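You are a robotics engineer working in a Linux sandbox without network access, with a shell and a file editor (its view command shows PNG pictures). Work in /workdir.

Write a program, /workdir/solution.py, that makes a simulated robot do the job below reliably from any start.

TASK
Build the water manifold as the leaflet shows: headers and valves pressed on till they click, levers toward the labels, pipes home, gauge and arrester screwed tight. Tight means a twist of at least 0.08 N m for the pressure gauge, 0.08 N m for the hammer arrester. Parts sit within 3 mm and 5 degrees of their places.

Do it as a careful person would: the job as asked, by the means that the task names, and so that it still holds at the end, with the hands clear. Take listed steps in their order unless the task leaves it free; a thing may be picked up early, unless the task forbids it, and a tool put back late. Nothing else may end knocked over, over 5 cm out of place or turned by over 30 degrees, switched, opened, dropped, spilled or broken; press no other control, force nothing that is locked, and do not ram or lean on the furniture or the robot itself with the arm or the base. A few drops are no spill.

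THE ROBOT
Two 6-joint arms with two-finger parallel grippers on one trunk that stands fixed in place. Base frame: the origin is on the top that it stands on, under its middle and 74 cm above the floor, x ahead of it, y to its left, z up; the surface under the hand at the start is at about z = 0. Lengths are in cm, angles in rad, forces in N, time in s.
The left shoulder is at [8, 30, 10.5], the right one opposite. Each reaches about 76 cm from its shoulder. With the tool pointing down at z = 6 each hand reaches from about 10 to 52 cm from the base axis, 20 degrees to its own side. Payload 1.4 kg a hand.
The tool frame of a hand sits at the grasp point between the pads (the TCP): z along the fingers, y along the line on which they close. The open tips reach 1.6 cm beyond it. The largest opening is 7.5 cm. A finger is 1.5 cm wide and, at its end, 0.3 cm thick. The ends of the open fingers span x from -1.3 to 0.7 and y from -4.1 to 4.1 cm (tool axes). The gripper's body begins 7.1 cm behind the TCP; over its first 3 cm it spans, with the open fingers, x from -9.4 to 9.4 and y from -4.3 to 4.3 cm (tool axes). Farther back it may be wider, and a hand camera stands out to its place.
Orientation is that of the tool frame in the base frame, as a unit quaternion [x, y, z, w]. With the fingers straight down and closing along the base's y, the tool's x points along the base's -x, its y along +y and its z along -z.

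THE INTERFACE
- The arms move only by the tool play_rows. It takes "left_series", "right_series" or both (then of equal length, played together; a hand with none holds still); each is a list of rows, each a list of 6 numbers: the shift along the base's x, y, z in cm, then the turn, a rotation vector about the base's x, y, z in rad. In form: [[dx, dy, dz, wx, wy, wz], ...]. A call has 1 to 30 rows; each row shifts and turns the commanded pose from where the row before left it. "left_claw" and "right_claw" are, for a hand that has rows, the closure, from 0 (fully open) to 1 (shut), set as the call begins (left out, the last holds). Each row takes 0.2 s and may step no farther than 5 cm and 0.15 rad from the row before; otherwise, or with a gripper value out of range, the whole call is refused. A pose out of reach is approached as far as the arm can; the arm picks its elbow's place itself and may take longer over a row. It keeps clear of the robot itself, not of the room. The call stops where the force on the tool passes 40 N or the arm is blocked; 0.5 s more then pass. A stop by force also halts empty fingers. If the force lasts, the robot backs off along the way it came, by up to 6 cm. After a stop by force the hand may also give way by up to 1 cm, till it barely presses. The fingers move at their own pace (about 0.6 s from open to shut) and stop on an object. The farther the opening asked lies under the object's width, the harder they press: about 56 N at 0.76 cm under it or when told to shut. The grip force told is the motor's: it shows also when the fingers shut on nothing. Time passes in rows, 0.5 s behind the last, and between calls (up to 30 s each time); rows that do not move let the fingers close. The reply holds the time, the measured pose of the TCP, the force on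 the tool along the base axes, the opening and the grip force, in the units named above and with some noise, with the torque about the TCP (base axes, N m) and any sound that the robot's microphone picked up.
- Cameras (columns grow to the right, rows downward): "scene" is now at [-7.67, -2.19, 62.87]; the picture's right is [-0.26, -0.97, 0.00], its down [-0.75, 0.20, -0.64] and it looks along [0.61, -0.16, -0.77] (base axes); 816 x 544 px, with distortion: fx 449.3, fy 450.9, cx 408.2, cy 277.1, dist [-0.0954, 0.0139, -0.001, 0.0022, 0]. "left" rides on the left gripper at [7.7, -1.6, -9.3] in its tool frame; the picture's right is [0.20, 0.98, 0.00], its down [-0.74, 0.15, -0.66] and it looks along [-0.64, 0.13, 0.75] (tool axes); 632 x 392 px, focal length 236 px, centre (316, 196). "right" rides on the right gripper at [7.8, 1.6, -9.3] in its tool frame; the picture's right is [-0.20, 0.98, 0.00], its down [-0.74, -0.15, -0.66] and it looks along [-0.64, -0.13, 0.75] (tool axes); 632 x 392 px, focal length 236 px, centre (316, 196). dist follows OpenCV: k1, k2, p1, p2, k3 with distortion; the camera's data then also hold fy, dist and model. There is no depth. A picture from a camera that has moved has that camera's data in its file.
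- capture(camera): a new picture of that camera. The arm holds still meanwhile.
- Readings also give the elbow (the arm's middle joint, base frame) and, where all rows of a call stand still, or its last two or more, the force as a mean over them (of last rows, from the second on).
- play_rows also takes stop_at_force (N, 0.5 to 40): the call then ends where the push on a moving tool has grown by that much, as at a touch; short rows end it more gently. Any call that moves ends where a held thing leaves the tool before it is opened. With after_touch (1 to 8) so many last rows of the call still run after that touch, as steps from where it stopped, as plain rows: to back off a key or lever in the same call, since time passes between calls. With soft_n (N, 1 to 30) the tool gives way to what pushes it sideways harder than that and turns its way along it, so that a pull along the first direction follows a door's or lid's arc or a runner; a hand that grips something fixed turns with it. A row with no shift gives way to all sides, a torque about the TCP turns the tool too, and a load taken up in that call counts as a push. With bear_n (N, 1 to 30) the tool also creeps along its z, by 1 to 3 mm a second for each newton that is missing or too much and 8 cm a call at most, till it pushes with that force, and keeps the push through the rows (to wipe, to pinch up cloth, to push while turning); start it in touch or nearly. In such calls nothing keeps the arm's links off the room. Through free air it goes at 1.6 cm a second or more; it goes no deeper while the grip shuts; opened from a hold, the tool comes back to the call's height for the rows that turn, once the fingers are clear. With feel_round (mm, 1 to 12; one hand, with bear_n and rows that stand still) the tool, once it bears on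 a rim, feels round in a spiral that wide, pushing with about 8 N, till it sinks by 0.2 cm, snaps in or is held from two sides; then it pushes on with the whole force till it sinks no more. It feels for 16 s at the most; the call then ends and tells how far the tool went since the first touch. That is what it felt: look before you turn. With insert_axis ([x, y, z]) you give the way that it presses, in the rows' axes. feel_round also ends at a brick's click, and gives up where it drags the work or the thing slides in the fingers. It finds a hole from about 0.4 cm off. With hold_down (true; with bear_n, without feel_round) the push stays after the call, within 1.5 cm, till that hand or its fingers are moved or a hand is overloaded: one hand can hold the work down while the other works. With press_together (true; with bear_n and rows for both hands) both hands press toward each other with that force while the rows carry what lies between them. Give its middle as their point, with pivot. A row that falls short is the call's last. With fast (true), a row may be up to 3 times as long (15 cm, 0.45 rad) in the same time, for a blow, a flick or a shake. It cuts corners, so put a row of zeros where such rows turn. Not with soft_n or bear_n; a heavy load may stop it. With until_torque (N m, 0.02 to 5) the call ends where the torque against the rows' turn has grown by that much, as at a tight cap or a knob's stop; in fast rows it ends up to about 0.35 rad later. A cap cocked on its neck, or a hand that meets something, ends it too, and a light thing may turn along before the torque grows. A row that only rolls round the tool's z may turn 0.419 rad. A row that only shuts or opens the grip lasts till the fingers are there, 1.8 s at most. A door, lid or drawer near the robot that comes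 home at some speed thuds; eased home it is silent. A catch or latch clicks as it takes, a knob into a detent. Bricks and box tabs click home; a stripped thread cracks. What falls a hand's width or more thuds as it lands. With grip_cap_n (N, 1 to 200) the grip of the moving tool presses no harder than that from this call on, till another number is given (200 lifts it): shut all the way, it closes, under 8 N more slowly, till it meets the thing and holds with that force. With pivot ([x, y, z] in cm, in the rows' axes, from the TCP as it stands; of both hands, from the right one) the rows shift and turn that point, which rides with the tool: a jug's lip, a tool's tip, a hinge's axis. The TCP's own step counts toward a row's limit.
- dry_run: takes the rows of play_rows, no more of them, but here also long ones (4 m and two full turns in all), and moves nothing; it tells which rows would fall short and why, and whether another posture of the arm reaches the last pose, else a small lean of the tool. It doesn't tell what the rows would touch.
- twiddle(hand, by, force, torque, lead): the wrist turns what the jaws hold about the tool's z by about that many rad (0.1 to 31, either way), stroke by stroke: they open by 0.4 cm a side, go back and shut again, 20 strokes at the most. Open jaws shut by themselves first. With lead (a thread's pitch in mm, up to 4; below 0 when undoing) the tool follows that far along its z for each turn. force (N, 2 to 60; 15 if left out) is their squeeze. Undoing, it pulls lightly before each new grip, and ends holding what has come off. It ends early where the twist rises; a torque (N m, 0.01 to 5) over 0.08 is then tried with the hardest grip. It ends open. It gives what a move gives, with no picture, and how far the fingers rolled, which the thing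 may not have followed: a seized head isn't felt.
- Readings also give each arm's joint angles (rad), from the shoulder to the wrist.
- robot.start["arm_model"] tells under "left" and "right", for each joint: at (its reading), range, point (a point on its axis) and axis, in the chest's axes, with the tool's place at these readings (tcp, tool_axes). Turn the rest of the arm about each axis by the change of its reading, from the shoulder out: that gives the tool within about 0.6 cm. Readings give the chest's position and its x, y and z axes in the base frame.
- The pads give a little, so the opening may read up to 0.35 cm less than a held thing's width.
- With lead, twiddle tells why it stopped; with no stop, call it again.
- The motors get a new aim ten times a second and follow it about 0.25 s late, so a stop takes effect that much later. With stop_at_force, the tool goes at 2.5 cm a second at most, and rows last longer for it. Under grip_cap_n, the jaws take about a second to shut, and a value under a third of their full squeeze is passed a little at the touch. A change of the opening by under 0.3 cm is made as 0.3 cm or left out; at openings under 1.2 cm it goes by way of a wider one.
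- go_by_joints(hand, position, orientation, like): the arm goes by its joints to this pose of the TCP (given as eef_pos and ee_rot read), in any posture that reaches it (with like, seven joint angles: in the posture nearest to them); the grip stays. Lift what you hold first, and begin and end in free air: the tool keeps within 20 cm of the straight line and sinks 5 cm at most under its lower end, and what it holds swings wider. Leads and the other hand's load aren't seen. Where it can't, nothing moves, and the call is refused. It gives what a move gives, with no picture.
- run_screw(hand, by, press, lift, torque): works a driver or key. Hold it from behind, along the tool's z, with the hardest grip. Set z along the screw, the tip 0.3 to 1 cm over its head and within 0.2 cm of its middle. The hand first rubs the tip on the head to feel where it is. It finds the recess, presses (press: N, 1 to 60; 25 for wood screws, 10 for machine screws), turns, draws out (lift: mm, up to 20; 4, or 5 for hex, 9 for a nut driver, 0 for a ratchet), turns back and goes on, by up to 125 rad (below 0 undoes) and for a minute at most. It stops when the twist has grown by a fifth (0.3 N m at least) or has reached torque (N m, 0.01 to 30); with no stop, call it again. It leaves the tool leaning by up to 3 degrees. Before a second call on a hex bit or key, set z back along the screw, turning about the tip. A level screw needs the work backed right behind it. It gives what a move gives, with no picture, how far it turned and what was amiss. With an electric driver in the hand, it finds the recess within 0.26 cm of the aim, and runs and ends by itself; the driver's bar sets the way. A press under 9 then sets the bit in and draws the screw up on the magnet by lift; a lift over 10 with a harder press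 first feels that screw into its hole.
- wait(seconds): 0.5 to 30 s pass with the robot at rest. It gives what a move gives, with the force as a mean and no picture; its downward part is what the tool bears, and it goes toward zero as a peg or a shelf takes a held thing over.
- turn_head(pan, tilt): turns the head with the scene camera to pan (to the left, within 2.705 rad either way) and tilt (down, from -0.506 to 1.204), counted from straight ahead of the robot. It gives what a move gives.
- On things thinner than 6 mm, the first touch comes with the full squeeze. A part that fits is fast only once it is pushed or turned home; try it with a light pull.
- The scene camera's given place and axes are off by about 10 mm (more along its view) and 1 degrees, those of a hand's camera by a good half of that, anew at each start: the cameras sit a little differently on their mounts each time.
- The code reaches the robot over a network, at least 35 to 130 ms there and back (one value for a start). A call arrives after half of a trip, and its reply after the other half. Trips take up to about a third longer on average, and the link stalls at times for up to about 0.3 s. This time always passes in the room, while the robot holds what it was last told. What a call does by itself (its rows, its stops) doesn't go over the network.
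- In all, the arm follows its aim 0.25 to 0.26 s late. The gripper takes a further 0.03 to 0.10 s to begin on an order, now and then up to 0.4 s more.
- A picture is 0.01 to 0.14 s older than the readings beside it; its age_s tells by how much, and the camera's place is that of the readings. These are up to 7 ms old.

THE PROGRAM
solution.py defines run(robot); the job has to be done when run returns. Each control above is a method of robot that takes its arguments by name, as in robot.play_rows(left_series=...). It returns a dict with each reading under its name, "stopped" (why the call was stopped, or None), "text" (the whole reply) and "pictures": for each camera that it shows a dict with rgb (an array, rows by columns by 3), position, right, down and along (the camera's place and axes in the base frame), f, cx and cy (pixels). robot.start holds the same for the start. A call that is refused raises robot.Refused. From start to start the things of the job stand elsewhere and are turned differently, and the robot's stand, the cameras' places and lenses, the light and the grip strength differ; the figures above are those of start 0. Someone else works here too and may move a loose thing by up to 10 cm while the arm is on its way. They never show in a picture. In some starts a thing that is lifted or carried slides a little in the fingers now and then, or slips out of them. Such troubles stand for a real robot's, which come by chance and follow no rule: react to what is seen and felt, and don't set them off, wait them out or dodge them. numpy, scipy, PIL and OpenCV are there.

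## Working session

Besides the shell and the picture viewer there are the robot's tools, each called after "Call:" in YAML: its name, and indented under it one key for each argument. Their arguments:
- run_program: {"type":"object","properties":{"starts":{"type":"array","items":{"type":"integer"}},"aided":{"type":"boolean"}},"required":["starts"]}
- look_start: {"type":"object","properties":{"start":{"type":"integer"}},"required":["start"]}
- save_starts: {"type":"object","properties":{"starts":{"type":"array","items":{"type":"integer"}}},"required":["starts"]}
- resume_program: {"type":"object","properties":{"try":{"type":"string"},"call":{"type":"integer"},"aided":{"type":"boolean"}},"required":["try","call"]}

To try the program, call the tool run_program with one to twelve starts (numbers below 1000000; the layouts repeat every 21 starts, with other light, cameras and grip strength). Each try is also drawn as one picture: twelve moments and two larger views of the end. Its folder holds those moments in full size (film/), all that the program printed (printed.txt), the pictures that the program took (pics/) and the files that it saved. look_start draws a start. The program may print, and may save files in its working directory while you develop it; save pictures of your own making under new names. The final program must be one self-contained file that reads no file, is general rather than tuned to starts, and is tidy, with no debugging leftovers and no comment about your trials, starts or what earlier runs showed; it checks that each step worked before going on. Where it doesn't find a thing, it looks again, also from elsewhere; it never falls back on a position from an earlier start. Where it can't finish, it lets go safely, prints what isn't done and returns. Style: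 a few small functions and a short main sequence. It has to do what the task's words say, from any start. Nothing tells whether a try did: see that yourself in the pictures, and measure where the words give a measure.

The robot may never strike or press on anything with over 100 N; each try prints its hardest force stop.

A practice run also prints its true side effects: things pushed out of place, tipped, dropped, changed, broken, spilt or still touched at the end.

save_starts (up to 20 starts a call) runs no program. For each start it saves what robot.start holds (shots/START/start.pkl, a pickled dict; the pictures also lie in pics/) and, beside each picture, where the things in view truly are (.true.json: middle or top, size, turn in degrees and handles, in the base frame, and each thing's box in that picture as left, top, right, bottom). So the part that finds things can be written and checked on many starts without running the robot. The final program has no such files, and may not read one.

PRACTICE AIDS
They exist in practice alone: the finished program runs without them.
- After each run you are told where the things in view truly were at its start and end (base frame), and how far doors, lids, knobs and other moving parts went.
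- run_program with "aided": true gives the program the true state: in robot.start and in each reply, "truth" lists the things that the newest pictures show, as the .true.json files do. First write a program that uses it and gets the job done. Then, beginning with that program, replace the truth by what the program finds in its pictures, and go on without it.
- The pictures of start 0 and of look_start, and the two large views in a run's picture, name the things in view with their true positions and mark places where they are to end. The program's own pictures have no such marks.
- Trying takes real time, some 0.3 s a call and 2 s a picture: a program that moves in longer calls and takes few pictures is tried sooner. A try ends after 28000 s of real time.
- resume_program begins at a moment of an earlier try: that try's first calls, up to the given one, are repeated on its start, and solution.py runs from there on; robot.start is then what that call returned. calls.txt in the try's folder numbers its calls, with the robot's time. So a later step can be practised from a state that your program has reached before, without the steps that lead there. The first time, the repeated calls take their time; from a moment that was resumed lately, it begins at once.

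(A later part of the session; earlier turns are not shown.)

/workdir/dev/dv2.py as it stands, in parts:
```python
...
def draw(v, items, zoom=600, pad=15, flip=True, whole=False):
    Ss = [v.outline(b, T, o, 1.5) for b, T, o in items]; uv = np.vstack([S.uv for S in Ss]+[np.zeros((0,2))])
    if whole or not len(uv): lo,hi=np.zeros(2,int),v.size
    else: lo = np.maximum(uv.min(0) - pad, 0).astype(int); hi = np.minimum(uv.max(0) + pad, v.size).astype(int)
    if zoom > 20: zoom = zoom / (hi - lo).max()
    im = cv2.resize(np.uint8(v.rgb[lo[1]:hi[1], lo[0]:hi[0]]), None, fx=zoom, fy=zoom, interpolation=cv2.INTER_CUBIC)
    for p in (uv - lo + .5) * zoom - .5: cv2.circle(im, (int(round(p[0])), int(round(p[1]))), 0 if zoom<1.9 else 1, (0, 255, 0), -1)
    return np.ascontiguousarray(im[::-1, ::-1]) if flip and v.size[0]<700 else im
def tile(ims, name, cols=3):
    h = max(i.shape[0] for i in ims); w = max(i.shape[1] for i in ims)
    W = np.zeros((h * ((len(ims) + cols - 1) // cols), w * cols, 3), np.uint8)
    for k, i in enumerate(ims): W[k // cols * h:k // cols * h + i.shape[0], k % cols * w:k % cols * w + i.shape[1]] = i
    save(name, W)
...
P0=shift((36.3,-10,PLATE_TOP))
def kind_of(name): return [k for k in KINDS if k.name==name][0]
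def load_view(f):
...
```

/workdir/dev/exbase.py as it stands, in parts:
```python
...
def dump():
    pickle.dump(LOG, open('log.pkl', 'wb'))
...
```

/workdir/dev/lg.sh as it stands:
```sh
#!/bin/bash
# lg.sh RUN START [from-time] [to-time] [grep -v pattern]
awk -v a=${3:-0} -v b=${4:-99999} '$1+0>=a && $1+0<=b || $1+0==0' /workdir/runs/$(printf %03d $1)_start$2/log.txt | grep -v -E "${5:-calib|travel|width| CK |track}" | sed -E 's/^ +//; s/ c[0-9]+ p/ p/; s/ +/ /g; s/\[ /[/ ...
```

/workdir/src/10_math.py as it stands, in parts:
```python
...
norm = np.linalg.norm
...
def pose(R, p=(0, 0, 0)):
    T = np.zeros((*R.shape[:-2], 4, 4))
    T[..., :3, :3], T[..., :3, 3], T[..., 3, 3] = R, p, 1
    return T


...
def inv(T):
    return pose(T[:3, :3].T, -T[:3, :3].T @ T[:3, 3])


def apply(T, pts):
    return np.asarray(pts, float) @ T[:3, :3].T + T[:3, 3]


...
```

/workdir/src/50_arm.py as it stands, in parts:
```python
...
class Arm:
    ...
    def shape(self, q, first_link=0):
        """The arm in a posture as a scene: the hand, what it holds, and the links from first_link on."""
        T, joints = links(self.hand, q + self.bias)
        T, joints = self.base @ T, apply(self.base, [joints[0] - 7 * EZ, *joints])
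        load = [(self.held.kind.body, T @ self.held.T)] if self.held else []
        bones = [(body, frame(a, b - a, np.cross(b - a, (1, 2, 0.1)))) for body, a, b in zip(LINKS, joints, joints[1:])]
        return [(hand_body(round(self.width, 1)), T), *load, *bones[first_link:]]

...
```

```bash
cd /workdir; cat dev/dv2.py; dev/lg.sh 23 5 3080 3340 "calib|travel|width| CK |track|settle" | cut -c1-170
```

```text
import os
os.environ['OPENBLAS_NUM_THREADS']='1'
import sys,glob,json,pickle,time
from PIL import Image
for _f in sorted(glob.glob('/workdir/src/*.py')): exec(compile(open(_f).read(),_f,'exec'))
np.set_printoptions(precision=3, suppress=True, linewidth=170)
def rundir(n,s='*'): return sorted(glob.glob(f'/workdir/runs/{n:03d}_start{s}'))[0]
def save(n,a): Image.fromarray(np.uint8(a)).save(f'/workdir/v/{n}.png')
def truth(s):
    return list({(t['name'],tuple(t['centre'])):t for f in glob.glob(f'/workdir/shots/{s}/pics/*.true.json') for t in json.load(open(f))['things']}.values())
def draw(v, items, zoom=600, pad=15, flip=True, whole=False):
    Ss = [v.outline(b, T, o, 1.5) for b, T, o in items]; uv = np.vstack([S.uv for S in Ss]+[np.zeros((0,2))])
    if whole or not len(uv): lo,hi=np.zeros(2,int),v.size
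    else: lo = np.maximum(uv.min(0) - pad, 0).astype(int); hi = np.minimum(uv.max(0) + pad, v.size).astype(int)
    if zoom > 20: zoom = zoom / (hi - lo).max()
    im = cv2.resize(np.uint8(v.rgb[lo[1]:hi[1], lo[0]:hi[0]]), None, fx=zoom, fy=zoom, interpolation=cv2.INTER_CUBIC)
    for p in (uv - lo + .5) * zoom - .5: cv2.circle(im, (int(round(p[0])), int(round(p[1]))), 0 if zoom<1.9 else 1, (0, 255, 0), -1)
    return np.ascontiguousarray(im[::-1, ::-1]) if flip and v.size[0]<700 else im
def tile(ims, name, cols=3):
    h = max(i.shape[0] for i in ims); w = max(i.shape[1] for i in ims)
    W = np.zeros((h * ((len(ims) + cols - 1) // cols), w * cols, 3), np.uint8)
    for k, i in enumerate(ims): W[k // cols * h:k // cols * h + i.shape[0], k % cols * w:k % cols * w + i.shape[1]] = i
    save(name, W)
def ortho(v,x0,x1,y0,y1,z,s=20):
    X,Y=np.meshgrid(np.arange(x1,x0,-1/s),np.arange(y1,y0,-1/s),indexing='ij')
    uv=v.project(np.stack([X,Y,X*0+z],-1)).astype(np.float32)
    return np.uint8(np.clip(cv2.remap(v.rgb,uv[...,0],uv[...,1],cv2.INTER_CUBIC),0,255))
P0=shift((36.3,-10,PLATE_TOP))
def kind_of(name): return [k for k in KINDS if k.name==name][0]
def load_view(f):
    d=pickle.load(open(f,'rb')); v=View.__new__(View); v.rgb=np.float32(d['rgb']); v.focal=d['focal']; v.centre=d['centre']; v.T=d['T']; v.size=np.array(v.rgb.shape[1::-1])
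    b=Bench.__new__(Bench); b.plate=d['plate']; b.mounted=[Part(kind_of(n),T) for n,T in d['mounted']]; b.loose=[Part(kind_of(n),T) for n,T in d['loose']]; b.arms=[]
    b.built=PLATE.body
    b.built=joined([p for p in b.mounted if p.kind.family=="header"])
    for h,a in zip(SIDE,d['arms']):
        A=Arm.__new__(Arm); A.hand=h; A.told=forward(h,a['q']); A.width=a['width']; A.base=a['base']; A.bias=a['bias']; A.mount=a['mount']; A.held=a['held'] and Part(kind_of(a['held'][0]),a['held'][1]); b.arms.append(A)
    if d['tag']=='scene': hid=[p for A in b.arms for p in A.shape(A.q)]; A=None
    else: A=b.arms[d['tag']=='right']; hid=[(finger_body(round(A.width,2)),A.pose)]+A.shape(A.q,4)[1:]
    v.balance(b.things()+hid)
    return SimpleNamespace(v=v,b=b,hid=hid,arm=A,d=d,W=b.plate@inv(P0))
def est_truth(p,W):
    """centre, yaw, tilt of a found part in the truth's terms"""
    T=inv(W)@p.T; return apply(T,p.kind.body.mid), np.degrees(np.arccos(T[2,2]))
PAL=np.uint8([(230,200,0),(220,110,50),(255,0,0),(0,60,255),(110,85,60),(150,150,150),(255,255,255),(0,0,0),(250,240,200),(60,90,60)])
3086.8 p266 load [0.48, 0.44, 0.42, 0.34] 4 0.48 64 [0.18 0.00 0.16|-0.0 0.7 -0.0]
3086.8 p266 held est-true [1.24 -0.02 -0.88] true [31.5, -17.7, 16.6] yaw -149.00 tilt 12
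3086.8 p266 down [0.09 -0.05 1.45] [0.44 -0.33 0.08] [0.1, 0.4, 0.2]
3088.5 p267 load [0.41, 0.46, 0.4, 0.4] 20 0.41 63 [-0.23 -0.02 -0.18|0.1 -0.9 -0.1]
3088.5 p267 held est-true [1.36 -0.14 -0.57] true [31.5, -17.7, 17.5] yaw -149.00 tilt 13
3093.2 p268 load [0.41, 0.37, 0.51, 0.43] 8 0.53 66 [1.37 0.14 -1.12|-0.9 14.7 1.3]
3093.2 p268 held est-true [0.72 -0.09 -0.5 ] true [31.4, -17.7, 17.6] yaw -148.00 tilt 11
3093.2 p268 lineup [-1.73 0.02 0.36] [1.16 14.58 -0.7 ]
3096.8 p269 load [0.39, 0.34, 0.25, 0.34] 20 0.39 67 [-0.12 -0.02 0.04|-0.0 -0.5 -0.7]
3096.8 p269 held est-true [0.87 -0.05 -0.24] true [31.8, -17.6, 17.2] yaw -145.00 tilt 25
3096.8 p269 lineup [-0.11 0.07 0.04] [-0.3 -0.11 0.57]
3105.3 p270 load [0.41, 0.33, 0.28, 0.38] 20 0.41 70 [0.30 0.04 -0.16|-0.2 1.2 0.4]
3105.3 p270 held est-true [0.62 -0.01 -0.33] true [32.2, -17.8, 16.3] yaw -146.00 tilt 26
3105.3 p270 down [0.02 0.04 1.73] [1. -0.12 -0.27] [-0.8, -1.5, 1.8]
3107.3 p271 load [0.34, 0.29, 0.27, 0.24] 20 0.34 67 [-0.20 -0.01 0.11|0.1 -0.8 -0.2]
3107.3 p271 held est-true [0.85 -0.08 -0.22] true [32.3, -17.7, 17.1] yaw -146.00 tilt 27
3111.9 p272 load [0.44, 0.34, 0.24, 0.22] 20 0.44 68 [-0.00 -0.00 0.01|0.0 -0.0 0.0]
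3111.9 p272 held est-true [0.85 -0.05 -0.28] true [32.1, -17.9, 17.2] yaw -146.00 tilt 26
3111.9 p272 lineup [0.13 -0.16 0.05] [0.09 -0.33 -0.27]
3115.5 p273 load [0.37, 0.29, 0.3, 0.37] 20 0.37 67 [-0.03 -0.00 0.01|0.1 -0.1 0.1]
3115.5 p273 held est-true [0.81 -0.07 -0.24] true [32.1, -17.8, 17.1] yaw -145.00 tilt 26
3115.5 p273 lineup [0.1 -0.14 -0.01] [-0.08 -0.28 -0.25]
3119.1 p274 load [0.36, 0.3, 0.28, 0.27] 20 0.36 67 [0.03 -0.01 -0.01|-0.0 0.1 -0.3]
3119.1 p274 held est-true [0.8 -0.03 -0.24] true [32.1, -17.7, 17.2] yaw -145.00 tilt 25
3119.1 p274 lineup [0.06 -0.01 0.12] [-0.29 0.17 0.21]
3127.8 p275 load [0.43, 0.4, 0.33, 0.28] 20 0.43 68 [-0.13 -0.01 0.06|0.1 -0.6 0.2]
3127.8 p275 held est-true [0.93 -0.04 -0.15] true [31.7, -17.6, 16.1] yaw -145.00 tilt 27
3127.8 p275 down [-0.01 0.07 1.67] [0.66 -1.71 0.11] [-0.8, -1.1, 2.4]
3129.7 p276 load [0.39, 0.32, 0.33, 0.22] 20 0.39 67 [-0.00 0.01 -0.01|-0.0 -0.0 0.2]
3129.7 p276 held est-true [0.91 0.04 -0.15] true [31.7, -17.7, 16.9] yaw -145.00 tilt 27
3134.6 p277 load [0.3, 0.3, 0.33, 0.26] 20 0.30 67 [0.00 -0.03 -0.00|0.0 0.0 -0.6]
3134.6 p277 held est-true [0.97 -0.15 -0.18] true [31.7, -17.5, 17.1] yaw -145.00 tilt 25
3137.8 p277 SETBACK the white plastic pipe can't be made out in the fingers
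3138.5 p278 load [0.29, 0.16, 0.27, 0.27] 20 0.29 66 [0.12 0.02 -0.05|-0.1 0.4 0.2]
3138.5 p278 held est-true [0.85 -0.01 -0.22] true [31.8, -17.5, 21.2] yaw -145.00 tilt 25
3138.5 p278 PLAN white plastic pipe [33.73 -17.69 20.98] right steps 2 h[0. 0. 5.6] w3.6/3.6 tilt 43->43 to [24. -15. 1.] up1 cost 0.0
3148.2 p279 load [0.29, 0.21, 0.21, 0.27] 20 0.29 66 [0.11 0.01 -0.07|-0.1 0.5 0.1]
3148.2 p279 held est-true [0.04 0.93 -0.12] true [22.2, -16.0, 9.5] yaw -57.00 tilt 24
3168.7 p280 update white pla [23.5 -16.2 5.5] 0.54
3168.7 p280 PLAN white plastic pipe [23.45 -16.2 5.46] right steps 1 h[0. 0. 5.6] w3.6/3.6 tilt 12->18 to [34. -18. 10.] up1 cost 0.4
3181.8 p281 pre 0.13 [-0.15 0.38 0.03] [-0.08 -0.2 0.29]
3181.8 p281 SETBACK the white plastic pipe isn't where it was
3190.7 p282 update 
3197.5 p283 update white pla [23.1 -18.9 1.9] 0.71
3203.4 p284 update white pla [23. -18.5 1.9] 0.99
3203.4 p284 PLAN white plastic pipe [22.96 -18.48 1.88] right steps 1 h[0. 0. 5.6] w2.9/3.4 tilt 43->45 to [34. -18. 10.] up1 cost 1.7
3215.4 p285 pre 1.00 [0.23 -0.55 -0.11] [1.84 -0.03 0.18]
3225.5 p286 load [0.8, 0.83, 0.21, 0.39] 4 0.80 41 [0.06 -0.03 0.09|-0.0 -0.5 0.7]
3225.5 p286 held est-true [0.01 -0.22 0.07] true [21.9, -18.5, 5.7] yaw -2.00 tilt 90
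3225.5 p286 PLAN white plastic pipe [23. -19. 5.77] right steps 1 h[0. 0. 5.6] w3.6/3.3 tilt 45->45 to [34. -18. 10.] up1 cost 0.0
3236.5 p287 load [0.83, 0.79, 0.66, 0.6] 4 0.83 42 [-0.07 -0.06 -0.12|0.2 -0.8 0.4]
3236.5 p287 held est-true [0.07 0.06 0.47] true [32.4, -17.8, 18.0] yaw 75.00 tilt 1
3241.3 p288 load [0.76, 0.88, 0.66, 0.6] 4 0.76 42 [-0.04 0.01 -0.04|-0.0 -0.4 -0.1]
3241.3 p288 held est-true [0.01 0.1 0.39] true [32.6, -17.7, 16.9] yaw 76.00 tilt 2
3241.3 p288 lineup [-0.23 0.09 0.25] [-0.14 0.07 -0. ]
3244.7 p289 load [0.67, 0.81, 0.67, 0.6] 4 0.81 42 [-0.22 0.04 0.02|-0.0 -1.4 -0.6]
3244.7 p289 held est-true [0.03 -0.03 0.25] true [32.7, -17.6, 16.7] yaw 76.00 tilt 2
3244.7 p289 lineup [-0.25 0.15 -0.11] [0.16 1.38 0.46]
3248.0 p290 load [0.88, 0.77, 0.7, 0.23] 4 0.88 42 [0.18 0.03 0.19|-0.2 1.7 -0.1]
3248.0 p290 held est-true [0.12 -0.06 0.23] true [32.8, -17.8, 16.7] yaw 75.00 tilt 2
3248.0 p290 lineup [0.16 -0.22 -0.12] [-1.02 -1.15 0.02]
3251.4 p291 load [0.84, 0.84, 0.73, 0.53] 4 0.84 43 [-0.22 -0.03 -0.25|0.2 -2.1 0.1]
3251.4 p291 held est-true [-0.01 -0.04 0.23] true [32.8, -17.6, 17.0] yaw 75.00 tilt 1
3251.4 p291 lineup [-0.19 0.23 0.17] [1.16 1.44 0. ]
3254.7 p292 load [0.76, 0.8, 0.7, 0.16] 4 0.76 41 [0.19 0.03 0.21|-0.1 1.8 -0.1]
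3254.7 p292 held est-true [0.02 0.04 0.28] true [32.9, -17.8, 16.8] yaw 75.00 tilt 2
3254.7 p292 lineup [0.18 -0.12 0.03] [-0.69 -0.99 -0.29]
3258.1 p293 load [0.77, 0.77, 0.73, 0.53] 4 0.77 43 [-0.22 -0.05 -0.26|0.2 -2.1 0.3]
3258.1 p293 held est-true [-0.02 0.06 0.28] true [32.7, -17.7, 16.9] yaw 75.00 tilt 2
3258.1 p293 lineup [-0.25 0.14 0.11] [1.09 1.14 0.03]
3266.7 p294 load [0.71, 0.84, 0.7, 0.5] 4 0.84 44 [-0.14 0.01 -0.24|-0.1 -1.7 0.0]
3266.7 p294 held est-true [-0.15 0.08 0.21] true [33.0, -17.7, 16.5] yaw 76.00 tilt 4
3266.7 p294 down [-0.03 0.21 2.33] [0.62 0.24 0.35] [-1.8, 1.1, 6.3]
3268.4 p295 load [0.75, 0.75, 0.7, 0.28] 4 0.75 44 [-0.01 0.03 0.01|-0.1 -0.0 -0.2]
3268.4 p295 held est-true [-0.18 0.1 0.27] true [33.1, -17.6, 17.2] yaw 76.00 tilt 4
3273.0 p296 load [0.78, 0.72, 0.7, 0.31] 4 0.78 45 [-0.03 -0.05 -0.07|0.2 -0.4 0.3]
3273.0 p296 held est-true [-0.3 0.21 0.37] true [33.0, -17.8, 16.6] yaw 76.00 tilt 4
3273.0 p296 lineup [-0.16 0.11 -0.11] [0.56 0.53 -0.02]
3276.4 p297 load [0.77, 0.69, 0.7, 0.42] 4 0.77 44 [-0.02 -0.00 -0.03|0.0 -0.2 0.0]
3276.4 p297 held est-true [-0.22 0.28 0.27] true [33.0, -17.8, 16.8] yaw 75.00 tilt 5
3276.4 p297 lineup [-0.07 0.16 0.02] [0.49 0.59 -0.13]
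3279.9 p298 load [0.72, 0.74, 0.7, 0.46] 4 0.72 46 [-0.06 0.00 -0.07|0.0 -0.6 -0.0]
3279.9 p298 held est-true [-0.3 0.26 0.31] true [33.0, -17.9, 16.8] yaw 75.00 tilt 5
3279.9 p298 lineup [-0.16 0.06 0.05] [0.33 0.61 -0.13]
3283.3 p299 load [0.74, 0.67, 0.7, 0.39] 4 0.74 46 [-0.04 -0.00 -0.05|0.0 -0.4 -0.0]
3283.3 p299 held est-true [-0.3 0.28 0.33] true [33.0, -17.9, 16.7] yaw 75.00 tilt 6
3283.3 p299 lineup [-0.15 0.03 -0.05] [0.1 0.49 -0.13]
3291.9 p300 load [0.66, 0.81, 0.65, 0.69] 4 0.81 42 [0.54 0.05 0.74|-0.2 5.8 -0.4]
3291.9 p300 held est-true [0.1 -0.01 0.21] true [33.3, -18.0, 16.5] yaw 76.00 tilt 9
3291.9 p300 down [1.15 -0.62 2.36] [-4.07 -7.1 0.44] [-0.1, 2.2, 5.5]
3293.7 p301 load [0.83, 0.83, 0.65, 0.22] 4 0.83 41 [0.04 0.01 0.02|-0.1 0.3 0.0]
3293.7 p301 held est-true [0.08 -0.06 0.3 ] true [33.4, -17.9, 17.2] yaw 76.00 tilt 9
3298.8 p302 load [0.88, 0.88, 0.45, 0.44] 4 0.88 41 [-0.09 -0.01 -0.09|0.1 -0.8 0.0]
3298.8 p302 held est-true [0.04 -0.03 0.26] true [32.7, -17.6, 17.0] yaw 76.00 tilt 1
3298.8 p302 lineup [-0.11 0.12 0.22] [0.45 0.42 0.35]
3302.2 p303 load [0.8, 0.79, 0.65, 0.45] 4 0.80 41 [0.03 -0.01 0.02|0.0 0.3 0.1]
3302.2 p303 held est-true [0.08 0. 0.25] true [32.7, -17.7, 16.7] yaw 75.00 tilt 1
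3302.2 p303 lineup [-0.08 -0. -0.11] [0.04 0.02 -0.22]
3310.8 p304 load [0.81, 0.81, 0.65, 0.45] 4 0.81 42 [-0.09 -0.01 -0.10|0.1 -0.9 0.1]
3310.8 p304 held est-true [0.1 0.01 0.3 ] true [32.8, -17.7, 15.1] yaw 76.00 tilt 1
3310.8 p304 down [-0.07 0.07 0.94] [0.27 0.86 0.12] [-0.7, 1.0, -0.3]
3314.7 p304 press 10 [-0.26 0.17 -0.1 ] [1.32 0.96 0.23] [-1.4, 0.5, 9.5] 1.44
3316.2 p304 press 15 [-0.34 0.19 -0.22] [1.44 1.19 0.38] [-0.7, -0.9, 15.1] 1.44
3317.8 p304 press 20 [-0.45 0.29 -0.38] [1.57 1.41 0.53] [-0.7, -1.3, 18.8] 1.44
3319.3 p304 press 24 [-0.52 0.24 -0.62] [1.42 1.61 0.71] [0.0, 0.3, 21.8] 1.44
3320.5 p305 load [0.83, 0.88, 0.65, 0.45] 4 0.83 41 [0.05 0.01 0.05|-0.0 0.4 -0.1]
3320.5 p305 held est-true [0.04 0.05 0.26] true [32.7, -17.7, 14.3] yaw 76.00 tilt 1
3320.5 p305 unloaded 0.14 [0.4, -0.4, 1.4]
3324.6 p306 seen [0.95, 0.95, 0.95] [0.00 -0.01 0.20|0.4 0.2 -0.0]
3324.6 p306 DONE white plastic pipe true-seat [0. 0. -0.05] true [32.8, -17.7, 14.3] yaw 76.00 tilt 0 [9.8, 18.8]
3338.1 p306 cpu total 606.07
```

```bash
cd /workdir; dev/lg.sh 23 5 3030 3087 "calib|travel|width| CK |track|settle" | cut -c1-170; cat > dev/u1.py <<'E'
from dv2 import *
ims=[]
for s,p in [(5,262),(5,263),(5,266),(5,274),(5,290),(5,299)]:
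    L=load_view(f'/workdir/runs/023_start{s}/view{p:03d}.pkl'); A=L.arm
    items=[(A.held.kind.body,A.pose@A.held.T,L.hid[:1])] if A.held else []
    im=draw(L.v,items,whole=True,zoom=1.0)
    ims.append(im[60:392,130:500])
tile(ims,'a',3)
E
cd dev; python3 u1.py
```

```text
3033.9 p255 load [0.61, 0.49, 0.57, 0.47] 4 0.61 85 [-0.01 0.02 -0.01|-0.0 0.2 0.1]
3033.9 p255 held est-true [-0.27 -0.45 -0.03] true [47.6, -35.0, 9.5] yaw -90.00 tilt 0
3033.9 p255 PLAN white plastic pipe [48.57 -35.48 9.47] right steps 1 h[0. 0. 5.6] w3.6/3.6 tilt 18->18 to [34. -18. 10.] up1 cost 0.0
3041.8 p256 load [0.4, 0.46, 0.47, 0.21] 20 0.40 85 [0.04 0.02 0.02|-0.2 0.0 0.2]
3041.8 p256 held est-true [-0.28 -0.02 -0.07] true [32.9, -17.6, 18.6] yaw -150.00 tilt 1
3046.8 p257 load [0.46, 0.53, 0.49, 0.44] 4 0.46 84 [-0.11 -0.01 -0.06|0.1 -0.3 -0.1]
3046.8 p257 held est-true [-0.25 -0.12 -0.08] true [32.7, -17.6, 17.4] yaw -150.00 tilt 1
3046.8 p257 lineup [-0.07 -0.01 0.45] [0.26 -1.01 0.05]
3050.1 p258 load [0.45, 0.6, 0.54, 0.59] 4 0.60 63 [-0.17 -0.04 0.77|0.2 11.7 -0.1]
3050.1 p258 held est-true [1.19 -0.15 -0.85] true [32.8, -17.5, 17.2] yaw -150.00 tilt 1
3050.1 p258 lineup [0.49 0.05 -0.46] [-0.19 10.95 -0.19]
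3053.8 p259 load [0.5, 0.49, 0.59, 0.51] 4 0.50 62 [-0.02 -0.01 -0.01|0.1 -0.2 0.0]
3053.8 p259 held est-true [1.3 -0.13 -0.58] true [31.3, -17.6, 17.5] yaw -149.00 tilt 11
3053.8 p259 lineup [-0.13 -0.04 0.02] [-0.05 0.07 0.14]
3062.4 p260 load [0.45, 0.41, 0.4, 0.32] 4 0.45 64 [0.19 0.01 -0.14|-0.1 1.0 -0.1]
3062.4 p260 held est-true [1.2 -0.02 -0.64] true [31.4, -17.7, 16.6] yaw -149.00 tilt 13
3062.4 p260 down [-0.11 -0.04 1.68] [0.46 -0.29 0.06] [-0.8, -1.3, 1.4]
3064.2 p261 load [0.55, 0.49, 0.32, 0.44] 4 0.55 62 [-0.23 -0.03 0.06|0.3 -1.0 -0.2]
3064.2 p261 held est-true [1.34 -0.1 -0.59] true [31.6, -17.5, 17.7] yaw -149.00 tilt 13
3068.6 p262 load [0.51, 0.51, 0.47, 0.49] 4 0.51 61 [-0.01 0.02 -0.02|-0.1 -0.1 0.3]
3068.6 p262 held est-true [1.27 -0.03 -0.54] true [31.5, -17.5, 17.5] yaw -149.00 tilt 12
3068.6 p262 lineup [0.1 0.07 0.07] [0.01 -0.26 -0.28]
3071.8 p263 load [0.53, 0.52, 0.48, 0.48] 4 0.53 64 [-0.02 0.00 0.01|-0.1 -0.1 -0.2]
3071.8 p263 held est-true [1.31 -0.08 -0.61] true [31.5, -17.5, 17.6] yaw -149.00 tilt 12
3071.8 p263 lineup [0.13 0.12 0.12] [0.06 -0.47 0. ]
3075.1 p264 load [0.49, 0.35, 0.42, 0.43] 4 0.49 63 [-0.01 0.00 -0.05|-0.0 0.0 0.1]
3075.1 p264 held est-true [1.31 -0.14 -0.58] true [31.4, -17.4, 17.6] yaw -149.00 tilt 11
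3075.1 p264 lineup [0.01 0.18 0.12] [0.28 -0.1 -0.03]
3078.4 p265 load [0.52, 0.52, 0.63, 0.37] 4 0.52 64 [-0.01 -0.00 -0.04|0.0 -0.0 -0.0]
3078.4 p265 held est-true [1.31 -0.09 -0.54] true [31.3, -17.5, 17.4] yaw -149.00 tilt 11
3078.4 p265 lineup [-0.1 0.06 -0.03] [-0.02 0.24 -0.01]
3086.8 p266 load [0.48, 0.44, 0.42, 0.34] 4 0.48 64 [0.18 0.00 0.16|-0.0 0.7 -0.0]
3086.8 p266 held est-true [1.24 -0.02 -0.88] true [31.5, -17.7, 16.6] yaw -149.00 tilt 12
3086.8 p266 down [0.09 -0.05 1.45] [0.44 -0.33 0.08] [0.1, 0.4, 0.2]
```

View /workdir/v/a.png

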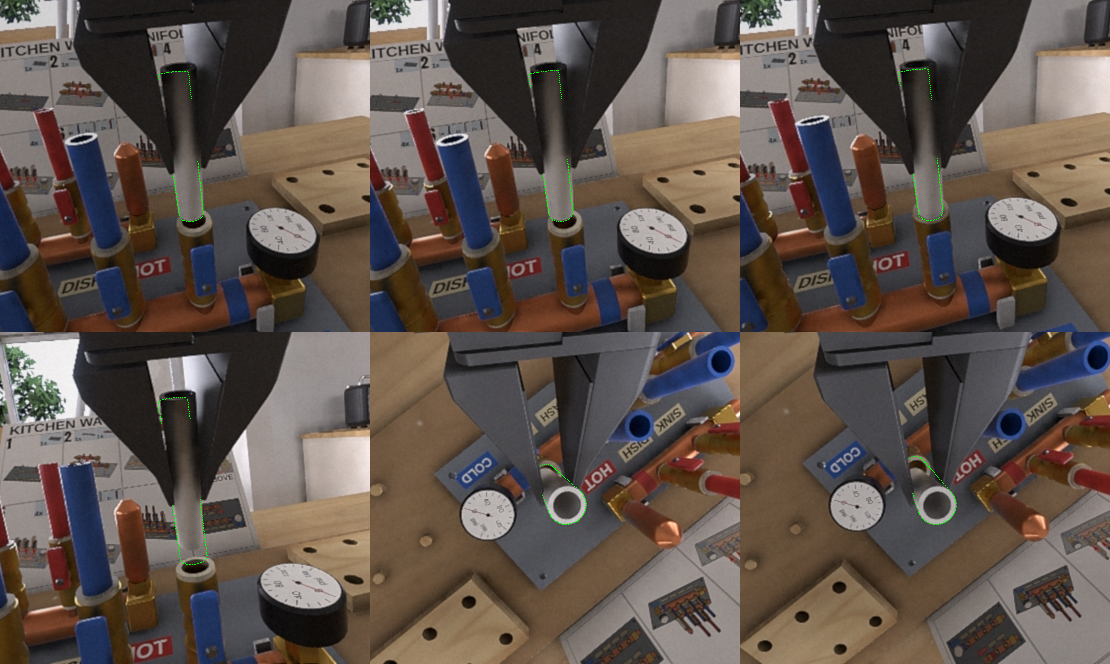

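```bash
cd /workdir; F="calib|travel|width| CK |track|load|lineup"; echo ---1; dev/lg.sh 23 1 480 830 "$F|settle" | cut -c1-150 | awk '/held est/{h=$0;next} {if($3=="down")print h; print}' | head -70
```

```text
---1
487.5 p63 held est-true [-0.06 0.35 -0.26] true [43.1, -13.2, 10.9] yaw -47.00 tilt 6
487.5 p63 down [0.3 0.2 0.72] [0.54 -0.71 -0.04] [1.5, -0.4, -0.1]
506.7 p67 held est-true [0.02 0.32 -0.28] true [43.0, -13.3, 10.9] yaw -47.00 tilt 6
506.7 p67 down [0.2 0.12 0.74] [0.74 -0.25 -0.2 ] [0.1, 0.7, 0.1]
526.0 p71 held est-true [-0.02 0.35 -0.25] true [42.6, -13.4, 10.9] yaw -47.00 tilt 7
526.0 p71 down [-0.25 0.07 0.74] [0.57 -0.13 0.31] [0.4, -0.6, -0.3]
549.2 p76 held est-true [-0.07 0.43 -0.26] true [43.0, -13.2, 10.9] yaw -47.00 tilt 6
549.2 p76 down [0.14 0.25 0.72] [0.72 -0.32 -0. ] [0.9, 0.3, -0.3]
569.1 p80 held est-true [-0.03 0.41 -0.25] true [42.9, -13.6, 10.9] yaw -47.00 tilt 6
569.1 p80 down [0.03 -0.15 0.74] [0.51 0.01 -0.28] [-0.2, 0.1, -2.0]
573.6 p80 SETBACK the hammer arrester didn't go in
574.5 p81 PLAN hammer arrester [43.66 -12.4 14.93] right steps 1 h[0. 0. 6.6] w4.5/4.5 tilt 39->39 to [44. -12. 5.] up1 cost 0.0
595.6 p85 held est-true [-0.04 0.36 -0.27] true [43.1, -13.3, 10.9] yaw -47.00 tilt 6
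595.6 p85 down [0.25 0.2 0.75] [0.88 -0.35 0.06] [-0.3, 0.3, -0.7]
615.2 p89 held est-true [-0.01 0.35 -0.25] true [43.0, -13.2, 10.9] yaw -47.00 tilt 7
615.2 p89 down [0.12 0.24 0.75] [0.36 -0.07 -0.07] [0.1, 0.0, -0.5]
634.6 p93 held est-true [0.01 0.44 -0.25] true [43.2, -13.5, 10.9] yaw -47.00 tilt 7
634.6 p93 down [0.47 0.09 0.73] [1.19 -0.92 0.07] [-0.8, 0.4, -1.3]
654.1 p97 held est-true [-0. 0.47 -0.24] true [42.7, -13.5, 10.9] yaw -47.00 tilt 7
654.1 p97 down [-0.1 0.03 0.73] [0.83 -0.27 -0.21] [0.1, -0.2, -1.6]
673.9 p101 held est-true [-0.06 0.45 -0.25] true [42.9, -13.3, 10.9] yaw -47.00 tilt 7
673.9 p101 down [0.06 0.22 0.74] [0.61 -0.48 -0.07] [-0.3, 0.4, -1.6]
704.3 p108 held est-true [-0.04 0.38 -0.24] true [43.0, -13.5, 10.9] yaw -47.00 tilt 7
704.3 p108 down [0.2 -0.03 0.74] [0.55 -0.49 0.1 ] [1.1, -0.4, -0.2]
708.9 p108 SETBACK the hammer arrester didn't go in
709.7 p109 PLAN hammer arrester [43.81 -12.32 15.11] right steps 1 h[0. 0. 6.6] w4.5/4.5 tilt 39->38 to [44. -12. 5.] up1 cost 0.0
730.9 p113 held est-true [-0.04 0.45 -0.26] true [43.1, -13.4, 10.9] yaw -47.00 tilt 8
730.9 p113 down [0.26 0.06 0.72] [0.1 -0.07 0. ] [0.7, -0.3, 0.4]
735.3 p114 seen [0.22, 0.24, 0.3] [-0.00 -0.01 0.12|-0.2 -0.2 -0.0]
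735.3 p114 DONE hammer arrester true-seat [1.42 -8.1 -6.7 ] true [44.2, -21.1, 3.1] yaw 7.00 tilt 90 [1.6, 4.5]
772.3 p114 idle [0.04, 0.04, 0.04, 0.09, 0.07, 0.01]
794.5 p114 SETBACK the hammer arrester isn't on its stud
807.3 p115 update pressure [23.5 29.1 3.3] 0.62
807.3 p115 PLAN pressure gauge [23.5 29.06 3.25] left steps 2 h[0. 0. 3.5] w7.0/7.0 tilt 3->0 to [23. 11. 1.] up1 cost 0.4
815.1 p116 pre 0.71 [0.08 0.14 -0.3 ] [0.21 -0.63 0.34]
828.4 p117 PLAN pressure gauge [23.7 29.11 6.84] left steps 2 h[0. 0. 3.5] w7.0/7.0 tilt 2->1 to [23. 11. 1.] up1 cost 0.0
```

```bash
cd /workdir; dev/lg.sh 23 1 395 490 "calib|travel|width| CK |track|settle" | cut -c1-150 | head -40; cat > dev/u1.py <<'E'
from dv2 import *
import sys
ims=[]
for a in sys.argv[2:]:
    s,p=map(int,a.split(':'))
    L=load_view(f'/workdir/runs/{int(sys.argv[1]):03d}_start{s}/view{p:03d}.pkl'); A=L.arm
    items=[(A.held.kind.body,A.pose@A.held.T,L.hid[:1])] if A and A.held else [(p.kind.body,p.T,L.hid) for p in L.b.loose]
    im=draw(L.v,items,whole=True,zoom=1.0)
    ims.append(im[60:392,130:500] if A and A.held else cv2.resize(im,(370*632//632,370*392//632)) if 0 else im)
tile(ims,'a',3 if ims[0].shape[1]<400 else 2)
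E
cd dev; python3 u1.py 23 1:59 1:62 1:63 4:100 4:101 4:120; cd ..; dev/lg.sh 23 4 665 925 "calib|travel|width| CK |track|settle|lineup" | cut -c1-150 | head -50
```

```text
418.0 p52 pre 0.82 [-0.02 0.16 0.29] [0.3 -0.13 -0.18]
430.7 p53 load [0.64, 0.8, 0.55, 0.43] 4 0.80 41 [0.30 -0.00 1.01|0.2 6.1 -0.4]
430.7 p53 held est-true [0.29 0.5 -0.1 ] true [22.7, 10.4, 6.2] yaw 150.00 tilt 91
430.7 p53 PLAN hammer arrester [23.71 11.76 6.1 ] right steps 1 h[0. 0. 6.6] w4.5/4.5 tilt 46->39 to [44. -12. 5.] up1 cost 0.0
443.1 p54 load [0.7, 0.44, 0.41, 0.37] 4 0.70 43 [0.05 0.02 -0.06|0.1 -0.0 -0.5]
443.1 p54 held est-true [0.04 0.22 -0.2 ] true [42.9, -13.0, 14.2] yaw -46.00 tilt 6
448.3 p55 load [0.7, 0.45, 0.73, 0.2] 4 0.70 43 [0.04 -0.01 0.03|0.0 0.4 0.0]
448.3 p55 held est-true [0.03 0.29 -0.22] true [43.0, -13.2, 12.1] yaw -47.00 tilt 6
448.3 p55 lineup [0.15 0.26 0.4 ] [0.78 -0.09 0.01]
452.0 p56 load [0.72, 0.49, 0.57, 0.62] 4 0.72 43 [-0.03 0.01 -0.02|-0.0 -0.2 -0.0]
452.0 p56 held est-true [0.02 0.28 -0.27] true [42.8, -13.3, 11.8] yaw -47.00 tilt 7
452.0 p56 lineup [-0.01 0.02 0.06] [-0.08 -0.03 -0.16]
460.9 p57 load [0.63, 0.33, 0.48, 0.38] 4 0.63 43 [-0.01 0.01 -0.02|-0.0 -0.1 -0.1]
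460.9 p57 held est-true [0.01 0.4 -0.26] true [43.0, -13.4, 10.9] yaw -47.00 tilt 6
460.9 p57 down [0.22 0.02 0.75] [0.41 -0.22 -0.16] [0.6, 0.5, -0.9]
462.9 p58 load [0.74, 0.47, 0.43, 0.35] 4 0.74 43 [0.02 -0.00 0.01|0.0 0.1 0.0]
462.9 p58 held est-true [-0.05 0.27 -0.21] true [43.2, -13.4, 11.7] yaw -47.00 tilt 6
467.9 p59 load [0.79, 0.57, 0.33, 0.49] 4 0.79 43 [-0.03 -0.01 -0.03|0.0 -0.2 0.1]
467.9 p59 held est-true [0.02 0.23 -0.22] true [42.9, -13.5, 11.7] yaw -47.00 tilt 7
467.9 p59 lineup [0.02 -0.22 0.01] [-0.19 0.29 -0.24]
471.4 p60 load [0.7, 0.53, 0.54, 0.33] 4 0.70 43 [0.00 0.01 0.02|-0.0 0.1 -0.0]
471.4 p60 held est-true [-0.08 0.42 -0.17] true [43.0, -13.5, 11.7] yaw -47.00 tilt 6
471.4 p60 lineup [0.14 -0.09 0.07] [0.08 -0.4 -0.22]
475.0 p61 load [0.72, 0.55, 0.24, 0.45] 4 0.72 43 [0.04 -0.01 0.04|0.0 0.3 -0.0]
475.0 p61 held est-true [-0.01 0.45 -0.27] true [43.0, -13.5, 11.7] yaw -47.00 tilt 7
475.0 p61 lineup [0.2 -0.06 -0.03] [0.29 -0.14 -0.1 ]
478.5 p62 load [0.77, 0.6, 0.45, 0.32] 4 0.77 43 [-0.00 -0.00 -0.02|-0.0 -0.0 0.1]
478.5 p62 held est-true [-0.04 0.43 -0.23] true [42.8, -13.5, 11.8] yaw -47.00 tilt 7
478.5 p62 lineup [-0.04 -0.09 0.09] [-0. 0.06 -0.03]
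487.5 p63 load [0.65, 0.51, 0.43, 0.17] 4 0.65 43 [-0.01 0.00 0.02|0.0 -0.0 -0.0]
487.5 p63 held est-true [-0.06 0.35 -0.26] true [43.1, -13.2, 10.9] yaw -47.00 tilt 6
487.5 p63 down [0.3 0.2 0.72] [0.54 -0.71 -0.04] [1.5, -0.4, -0.1]
489.5 p64 load [0.65, 0.48, 0.4, 0.45] 4 0.65 43 [-0.02 0.01 -0.03|-0.0 -0.2 -0.1]
489.5 p64 held est-true [-0.07 0.36 -0.21] true [43.1, -13.2, 11.3] yaw -47.00 tilt 6
665.1 p96 DROPPED [50.46 24.38 5.97]
672.5 p97 update hammer ar [50.6 24.5 2.2] 0.78
672.5 p97 PLAN hammer arrester [50.64 24.45 2.16] left steps 2 h[0. 0. 4.8] w4.5/4.5 tilt 9->9 to [24. 19. 2.] up0 cost 0.6
680.3 p98 pre 0.94 [-0.04 0.05 -0.14] [0.07 0.09 1.03]
697.6 p99 load [0.83, 0.86, 0.32, 0.3] 4 0.83 110 [0.00 0.05 -0.09|-0.2 0.1 0.3]
697.6 p99 held est-true [-0.26 0.41 -0.09] true [51.5, 23.9, 6.1] yaw -157.00 tilt 90
697.6 p99 PLAN hammer arrester [50.6 24.47 6.01] left steps 2 h[0. 0. 4.8] w4.5/4.5 tilt 9->9 to [24. 19. 2.] up0 cost 0.0
704.2 p100 load [0.79, 0.83, 0.47, 0.41] 4 0.79 110 [0.00 0.01 0.00|0.1 0.0 0.2]
704.2 p100 held est-true [-0.33 -0. -0.16] true [22.8, 15.1, 6.5] yaw 153.00 tilt 91
716.8 p100 PLAN hammer arrester [22.04 14.87 2.13] right steps 1 h[0. 0. 6.6] w3.1/4.5 tilt 45->45 to [43. -13. 5.] up1 cost 2.5
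742.2 p101 pre 0.88 [0.36 -0.18 0.42] [0.52 -0.27 -0.28]
759.3 p102 load [0.83, 0.77, 0.58, 0.42] 4 0.83 48 [-0.01 0.05 -0.04|-0.1 0.2 -0.7]
759.3 p102 held est-true [0.27 -0.04 0.59] true [23.2, 15.8, 6.6] yaw 153.00 tilt 91
759.3 p102 PLAN hammer arrester [22.91 15.64 7.19] right steps 1 h[0. 0. 6.6] w4.5/4.5 tilt 47->45 to [43. -13. 5.] up1 cost 0.0
771.5 p103 load [0.56, 0.62, 0.54, 0.61] 4 0.56 48 [-0.01 -0.10 0.12|0.1 0.2 1.3]
771.5 p103 held est-true [-0. -0.11 0.42] true [43.1, -12.2, 13.7] yaw -62.00 tilt 3
776.4 p104 load [0.56, 0.53, 0.44, 0.54] 4 0.56 48 [0.00 -0.00 -0.02|0.0 -0.1 0.0]
776.4 p104 held est-true [0.02 -0.08 0.41] true [43.1, -12.2, 11.6] yaw -63.00 tilt 4
779.9 p105 load [0.53, 0.61, 0.47, 0.6] 4 0.53 47 [-0.01 -0.00 0.02|0.0 0.1 0.0]
779.9 p105 held est-true [0.02 -0.02 0.35] true [43.2, -12.8, 11.1] yaw -62.00 tilt 2
783.7 p106 load [0.62, 0.53, 0.55, 0.47] 4 0.62 47 [-0.11 0.01 -0.09|-0.0 -0.9 -0.1]
783.7 p106 held est-true [-0.01 -0.19 0.35] true [42.7, -12.9, 11.1] yaw -63.00 tilt 1
792.8 p107 load [0.53, 0.57, 0.53, 0.2] 4 0.53 47 [0.13 -0.03 0.10|0.1 1.0 0.3]
792.8 p107 held est-true [-0.08 0.12 0.27] true [43.2, -13.0, 10.9] yaw -63.00 tilt 4
792.8 p107 down [0.49 0.24 1.28] [2.98 -1. -0.64] [-0.3, 0.2, 0.6]
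794.8 p108 load [0.55, 0.51, 0.69, 0.31] 4 0.69 45 [0.48 0.06 0.67|-0.1 5.6 -0.9]
794.8 p108 held est-true [-0.07 0.37 0.31] true [43.4, -13.0, 11.3] yaw -63.00 tilt 4
800.0 p109 load [0.69, 0.45, 0.38, 0.16] 4 0.69 45 [0.01 0.00 0.03|0.0 0.1 -0.2]
800.0 p109 held est-true [-0.1 0.46 0.09] true [43.1, -13.6, 11.3] yaw -63.00 tilt 6
803.6 p110 load [0.7, 0.35, 0.33, 0.17] 4 0.70 46 [-0.01 -0.00 -0.01|0.0 -0.1 -0.0]
803.6 p110 held est-true [-0.11 0.45 0.17] true [42.9, -13.4, 11.3] yaw -63.00 tilt 6
812.6 p111 load [0.62, 0.3, 0.34, 0.27] 4 0.62 45 [-0.01 -0.00 0.01|-0.0 0.0 0.1]
812.6 p111 held est-true [-0.07 0.49 0.1 ] true [42.9, -13.3, 10.9] yaw -63.00 tilt 5
812.6 p111 down [0.15 0.13 1.06] [0.74 -0.51 0.16] [0.8, -0.1, 0.4]
814.5 p112 load [0.6, 0.35, 0.31, 0.26] 4 0.60 45 [-0.00 0.00 0.00|0.0 0.0 -0.0]
814.5 p112 held est-true [-0.06 0.41 0.26] true [42.9, -13.3, 11.3] yaw -63.00 tilt 5
819.2 p113 load [0.71, 0.36, 0.21, 0.19] 4 0.71 45 [0.02 -0.00 -0.00|0.0 -0.0 -0.0]
819.2 p113 held est-true [-0.05 0.42 0.14] true [42.8, -13.4, 11.7] yaw -63.00 tilt 6
822.8 p114 load [0.63, 0.31, 0.35, 0.32] 4 0.63 46 [0.02 0.01 0.01|-0.1 0.1 -0.1]
822.8 p114 held est-true [-0.04 0.52 0.14] true [42.8, -13.4, 11.4] yaw -63.00 tilt 6
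831.7 p115 load [0.65, 0.66, 0.35, 0.15] 4 0.65 46 [0.01 0.00 0.02|-0.0 0.1 0.1]
831.7 p115 held est-true [-0.03 0.47 0.1 ] true [43.1, -13.0, 10.9] yaw -63.00 tilt 5
831.7 p115 down [0.41 0.5 1.06] [1.55 -0.9 0.04] [-1.2, -0.3, -0.6]
833.6 p116 load [0.72, 0.69, 0.35, 0.42] 4 0.72 46 [-0.02 0.00 -0.01|-0.0 -0.1 -0.0]
833.6 p116 held est-true [-0.13 0.47 0.21] true [43.4, -13.0, 11.4] yaw -63.00 tilt 5
838.3 p117 load [0.65, 0.41, 0.19, 0.29] 4 0.65 46 [-0.02 -0.01 -0.03|0.0 -0.2 -0.0]
838.3 p117 held est-true [-0.1 0.36 0.14] true [43.0, -13.3, 11.6] yaw -63.00 tilt 6
841.8 p118 load [0.52, 0.28, 0.36, 0.38] 4 0.52 46 [0.05 0.01 0.03|-0.0 0.4 -0.1]
841.8 p118 held est-true [-0.1 0.45 0.09] true [42.7, -13.3, 11.1] yaw -63.00 tilt 6
845.3 p119 load [0.65, 0.31, 0.31, 0.33] 4 0.65 46 [0.00 -0.01 0.00|0.0 0.0 0.1]
```

View /workdir/v/a.png

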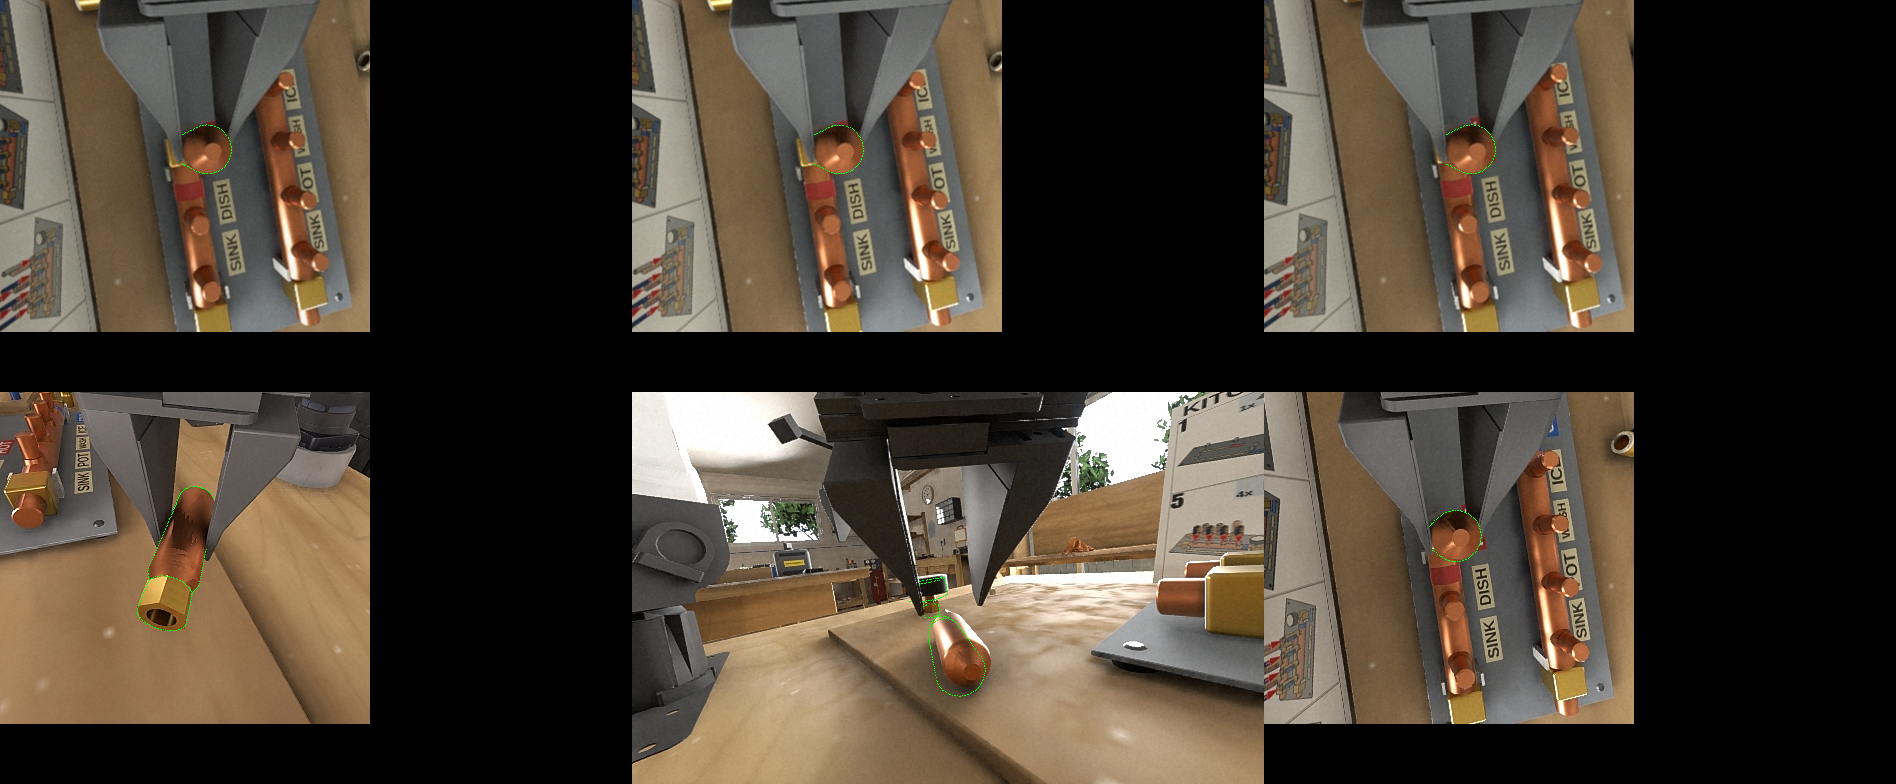

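```bash
cd /workdir/dev; cat > u2.py <<'E'
from dv2 import *
import re
# episodes of holding: predicted (no slip) vs truth
eps=[]
for d in sorted(glob.glob('/workdir/runs/023_start*')):
    s=int(d.split('start')[1]); cur=None
    for f in sorted(glob.glob(d+'/view*.pkl')):
        D=pickle.load(open(f,'rb')); D.pop('rgb')
        if D['tag']=='scene' or 'arms' not in D: cur=None; continue
        a=D['arms'][D['tag']=='right']
        if not a['held']: cur=None; continue
        name,H=a['held']; K=kind_of(name); W=D['plate']@inv(P0)
        if cur is None or cur['name']!=name: cur=dict(s=s,name=name,H0=H,rows=[],hand=D['tag']); eps.append(cur)
        p=apply(a['pose']@H,K.body.mid)
        c=[(norm(apply(W,t['centre'])-p),t) for t in D['truth'] or [] if t['name']==name]
        if not c: continue
        t=min(c,key=lambda x:x[0])[1]
        cur['rows'].append(dict(f=f,p=int(f[-7:-4]),t=D['t'],pose=a['pose'],H=H,W=W,true=t,width=a['width']))
pickle.dump(eps,open('eps23.pkl','wb'))
print(len(eps)); print(eps[0]['rows'][0]['true'])
E
time python3 u2.py
```

```text
305
{'name': 'hot water header', 'centre': [36.6, 20.2, 7.8], 'size': [20.8, 3.2, 5.6], 'yaw': 0.0, 'tilt': 1, 'foot_top_z': [4.8, 10.7]}
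real	0m4.780s
user	0m1.371s
sys	0m1.792s
```

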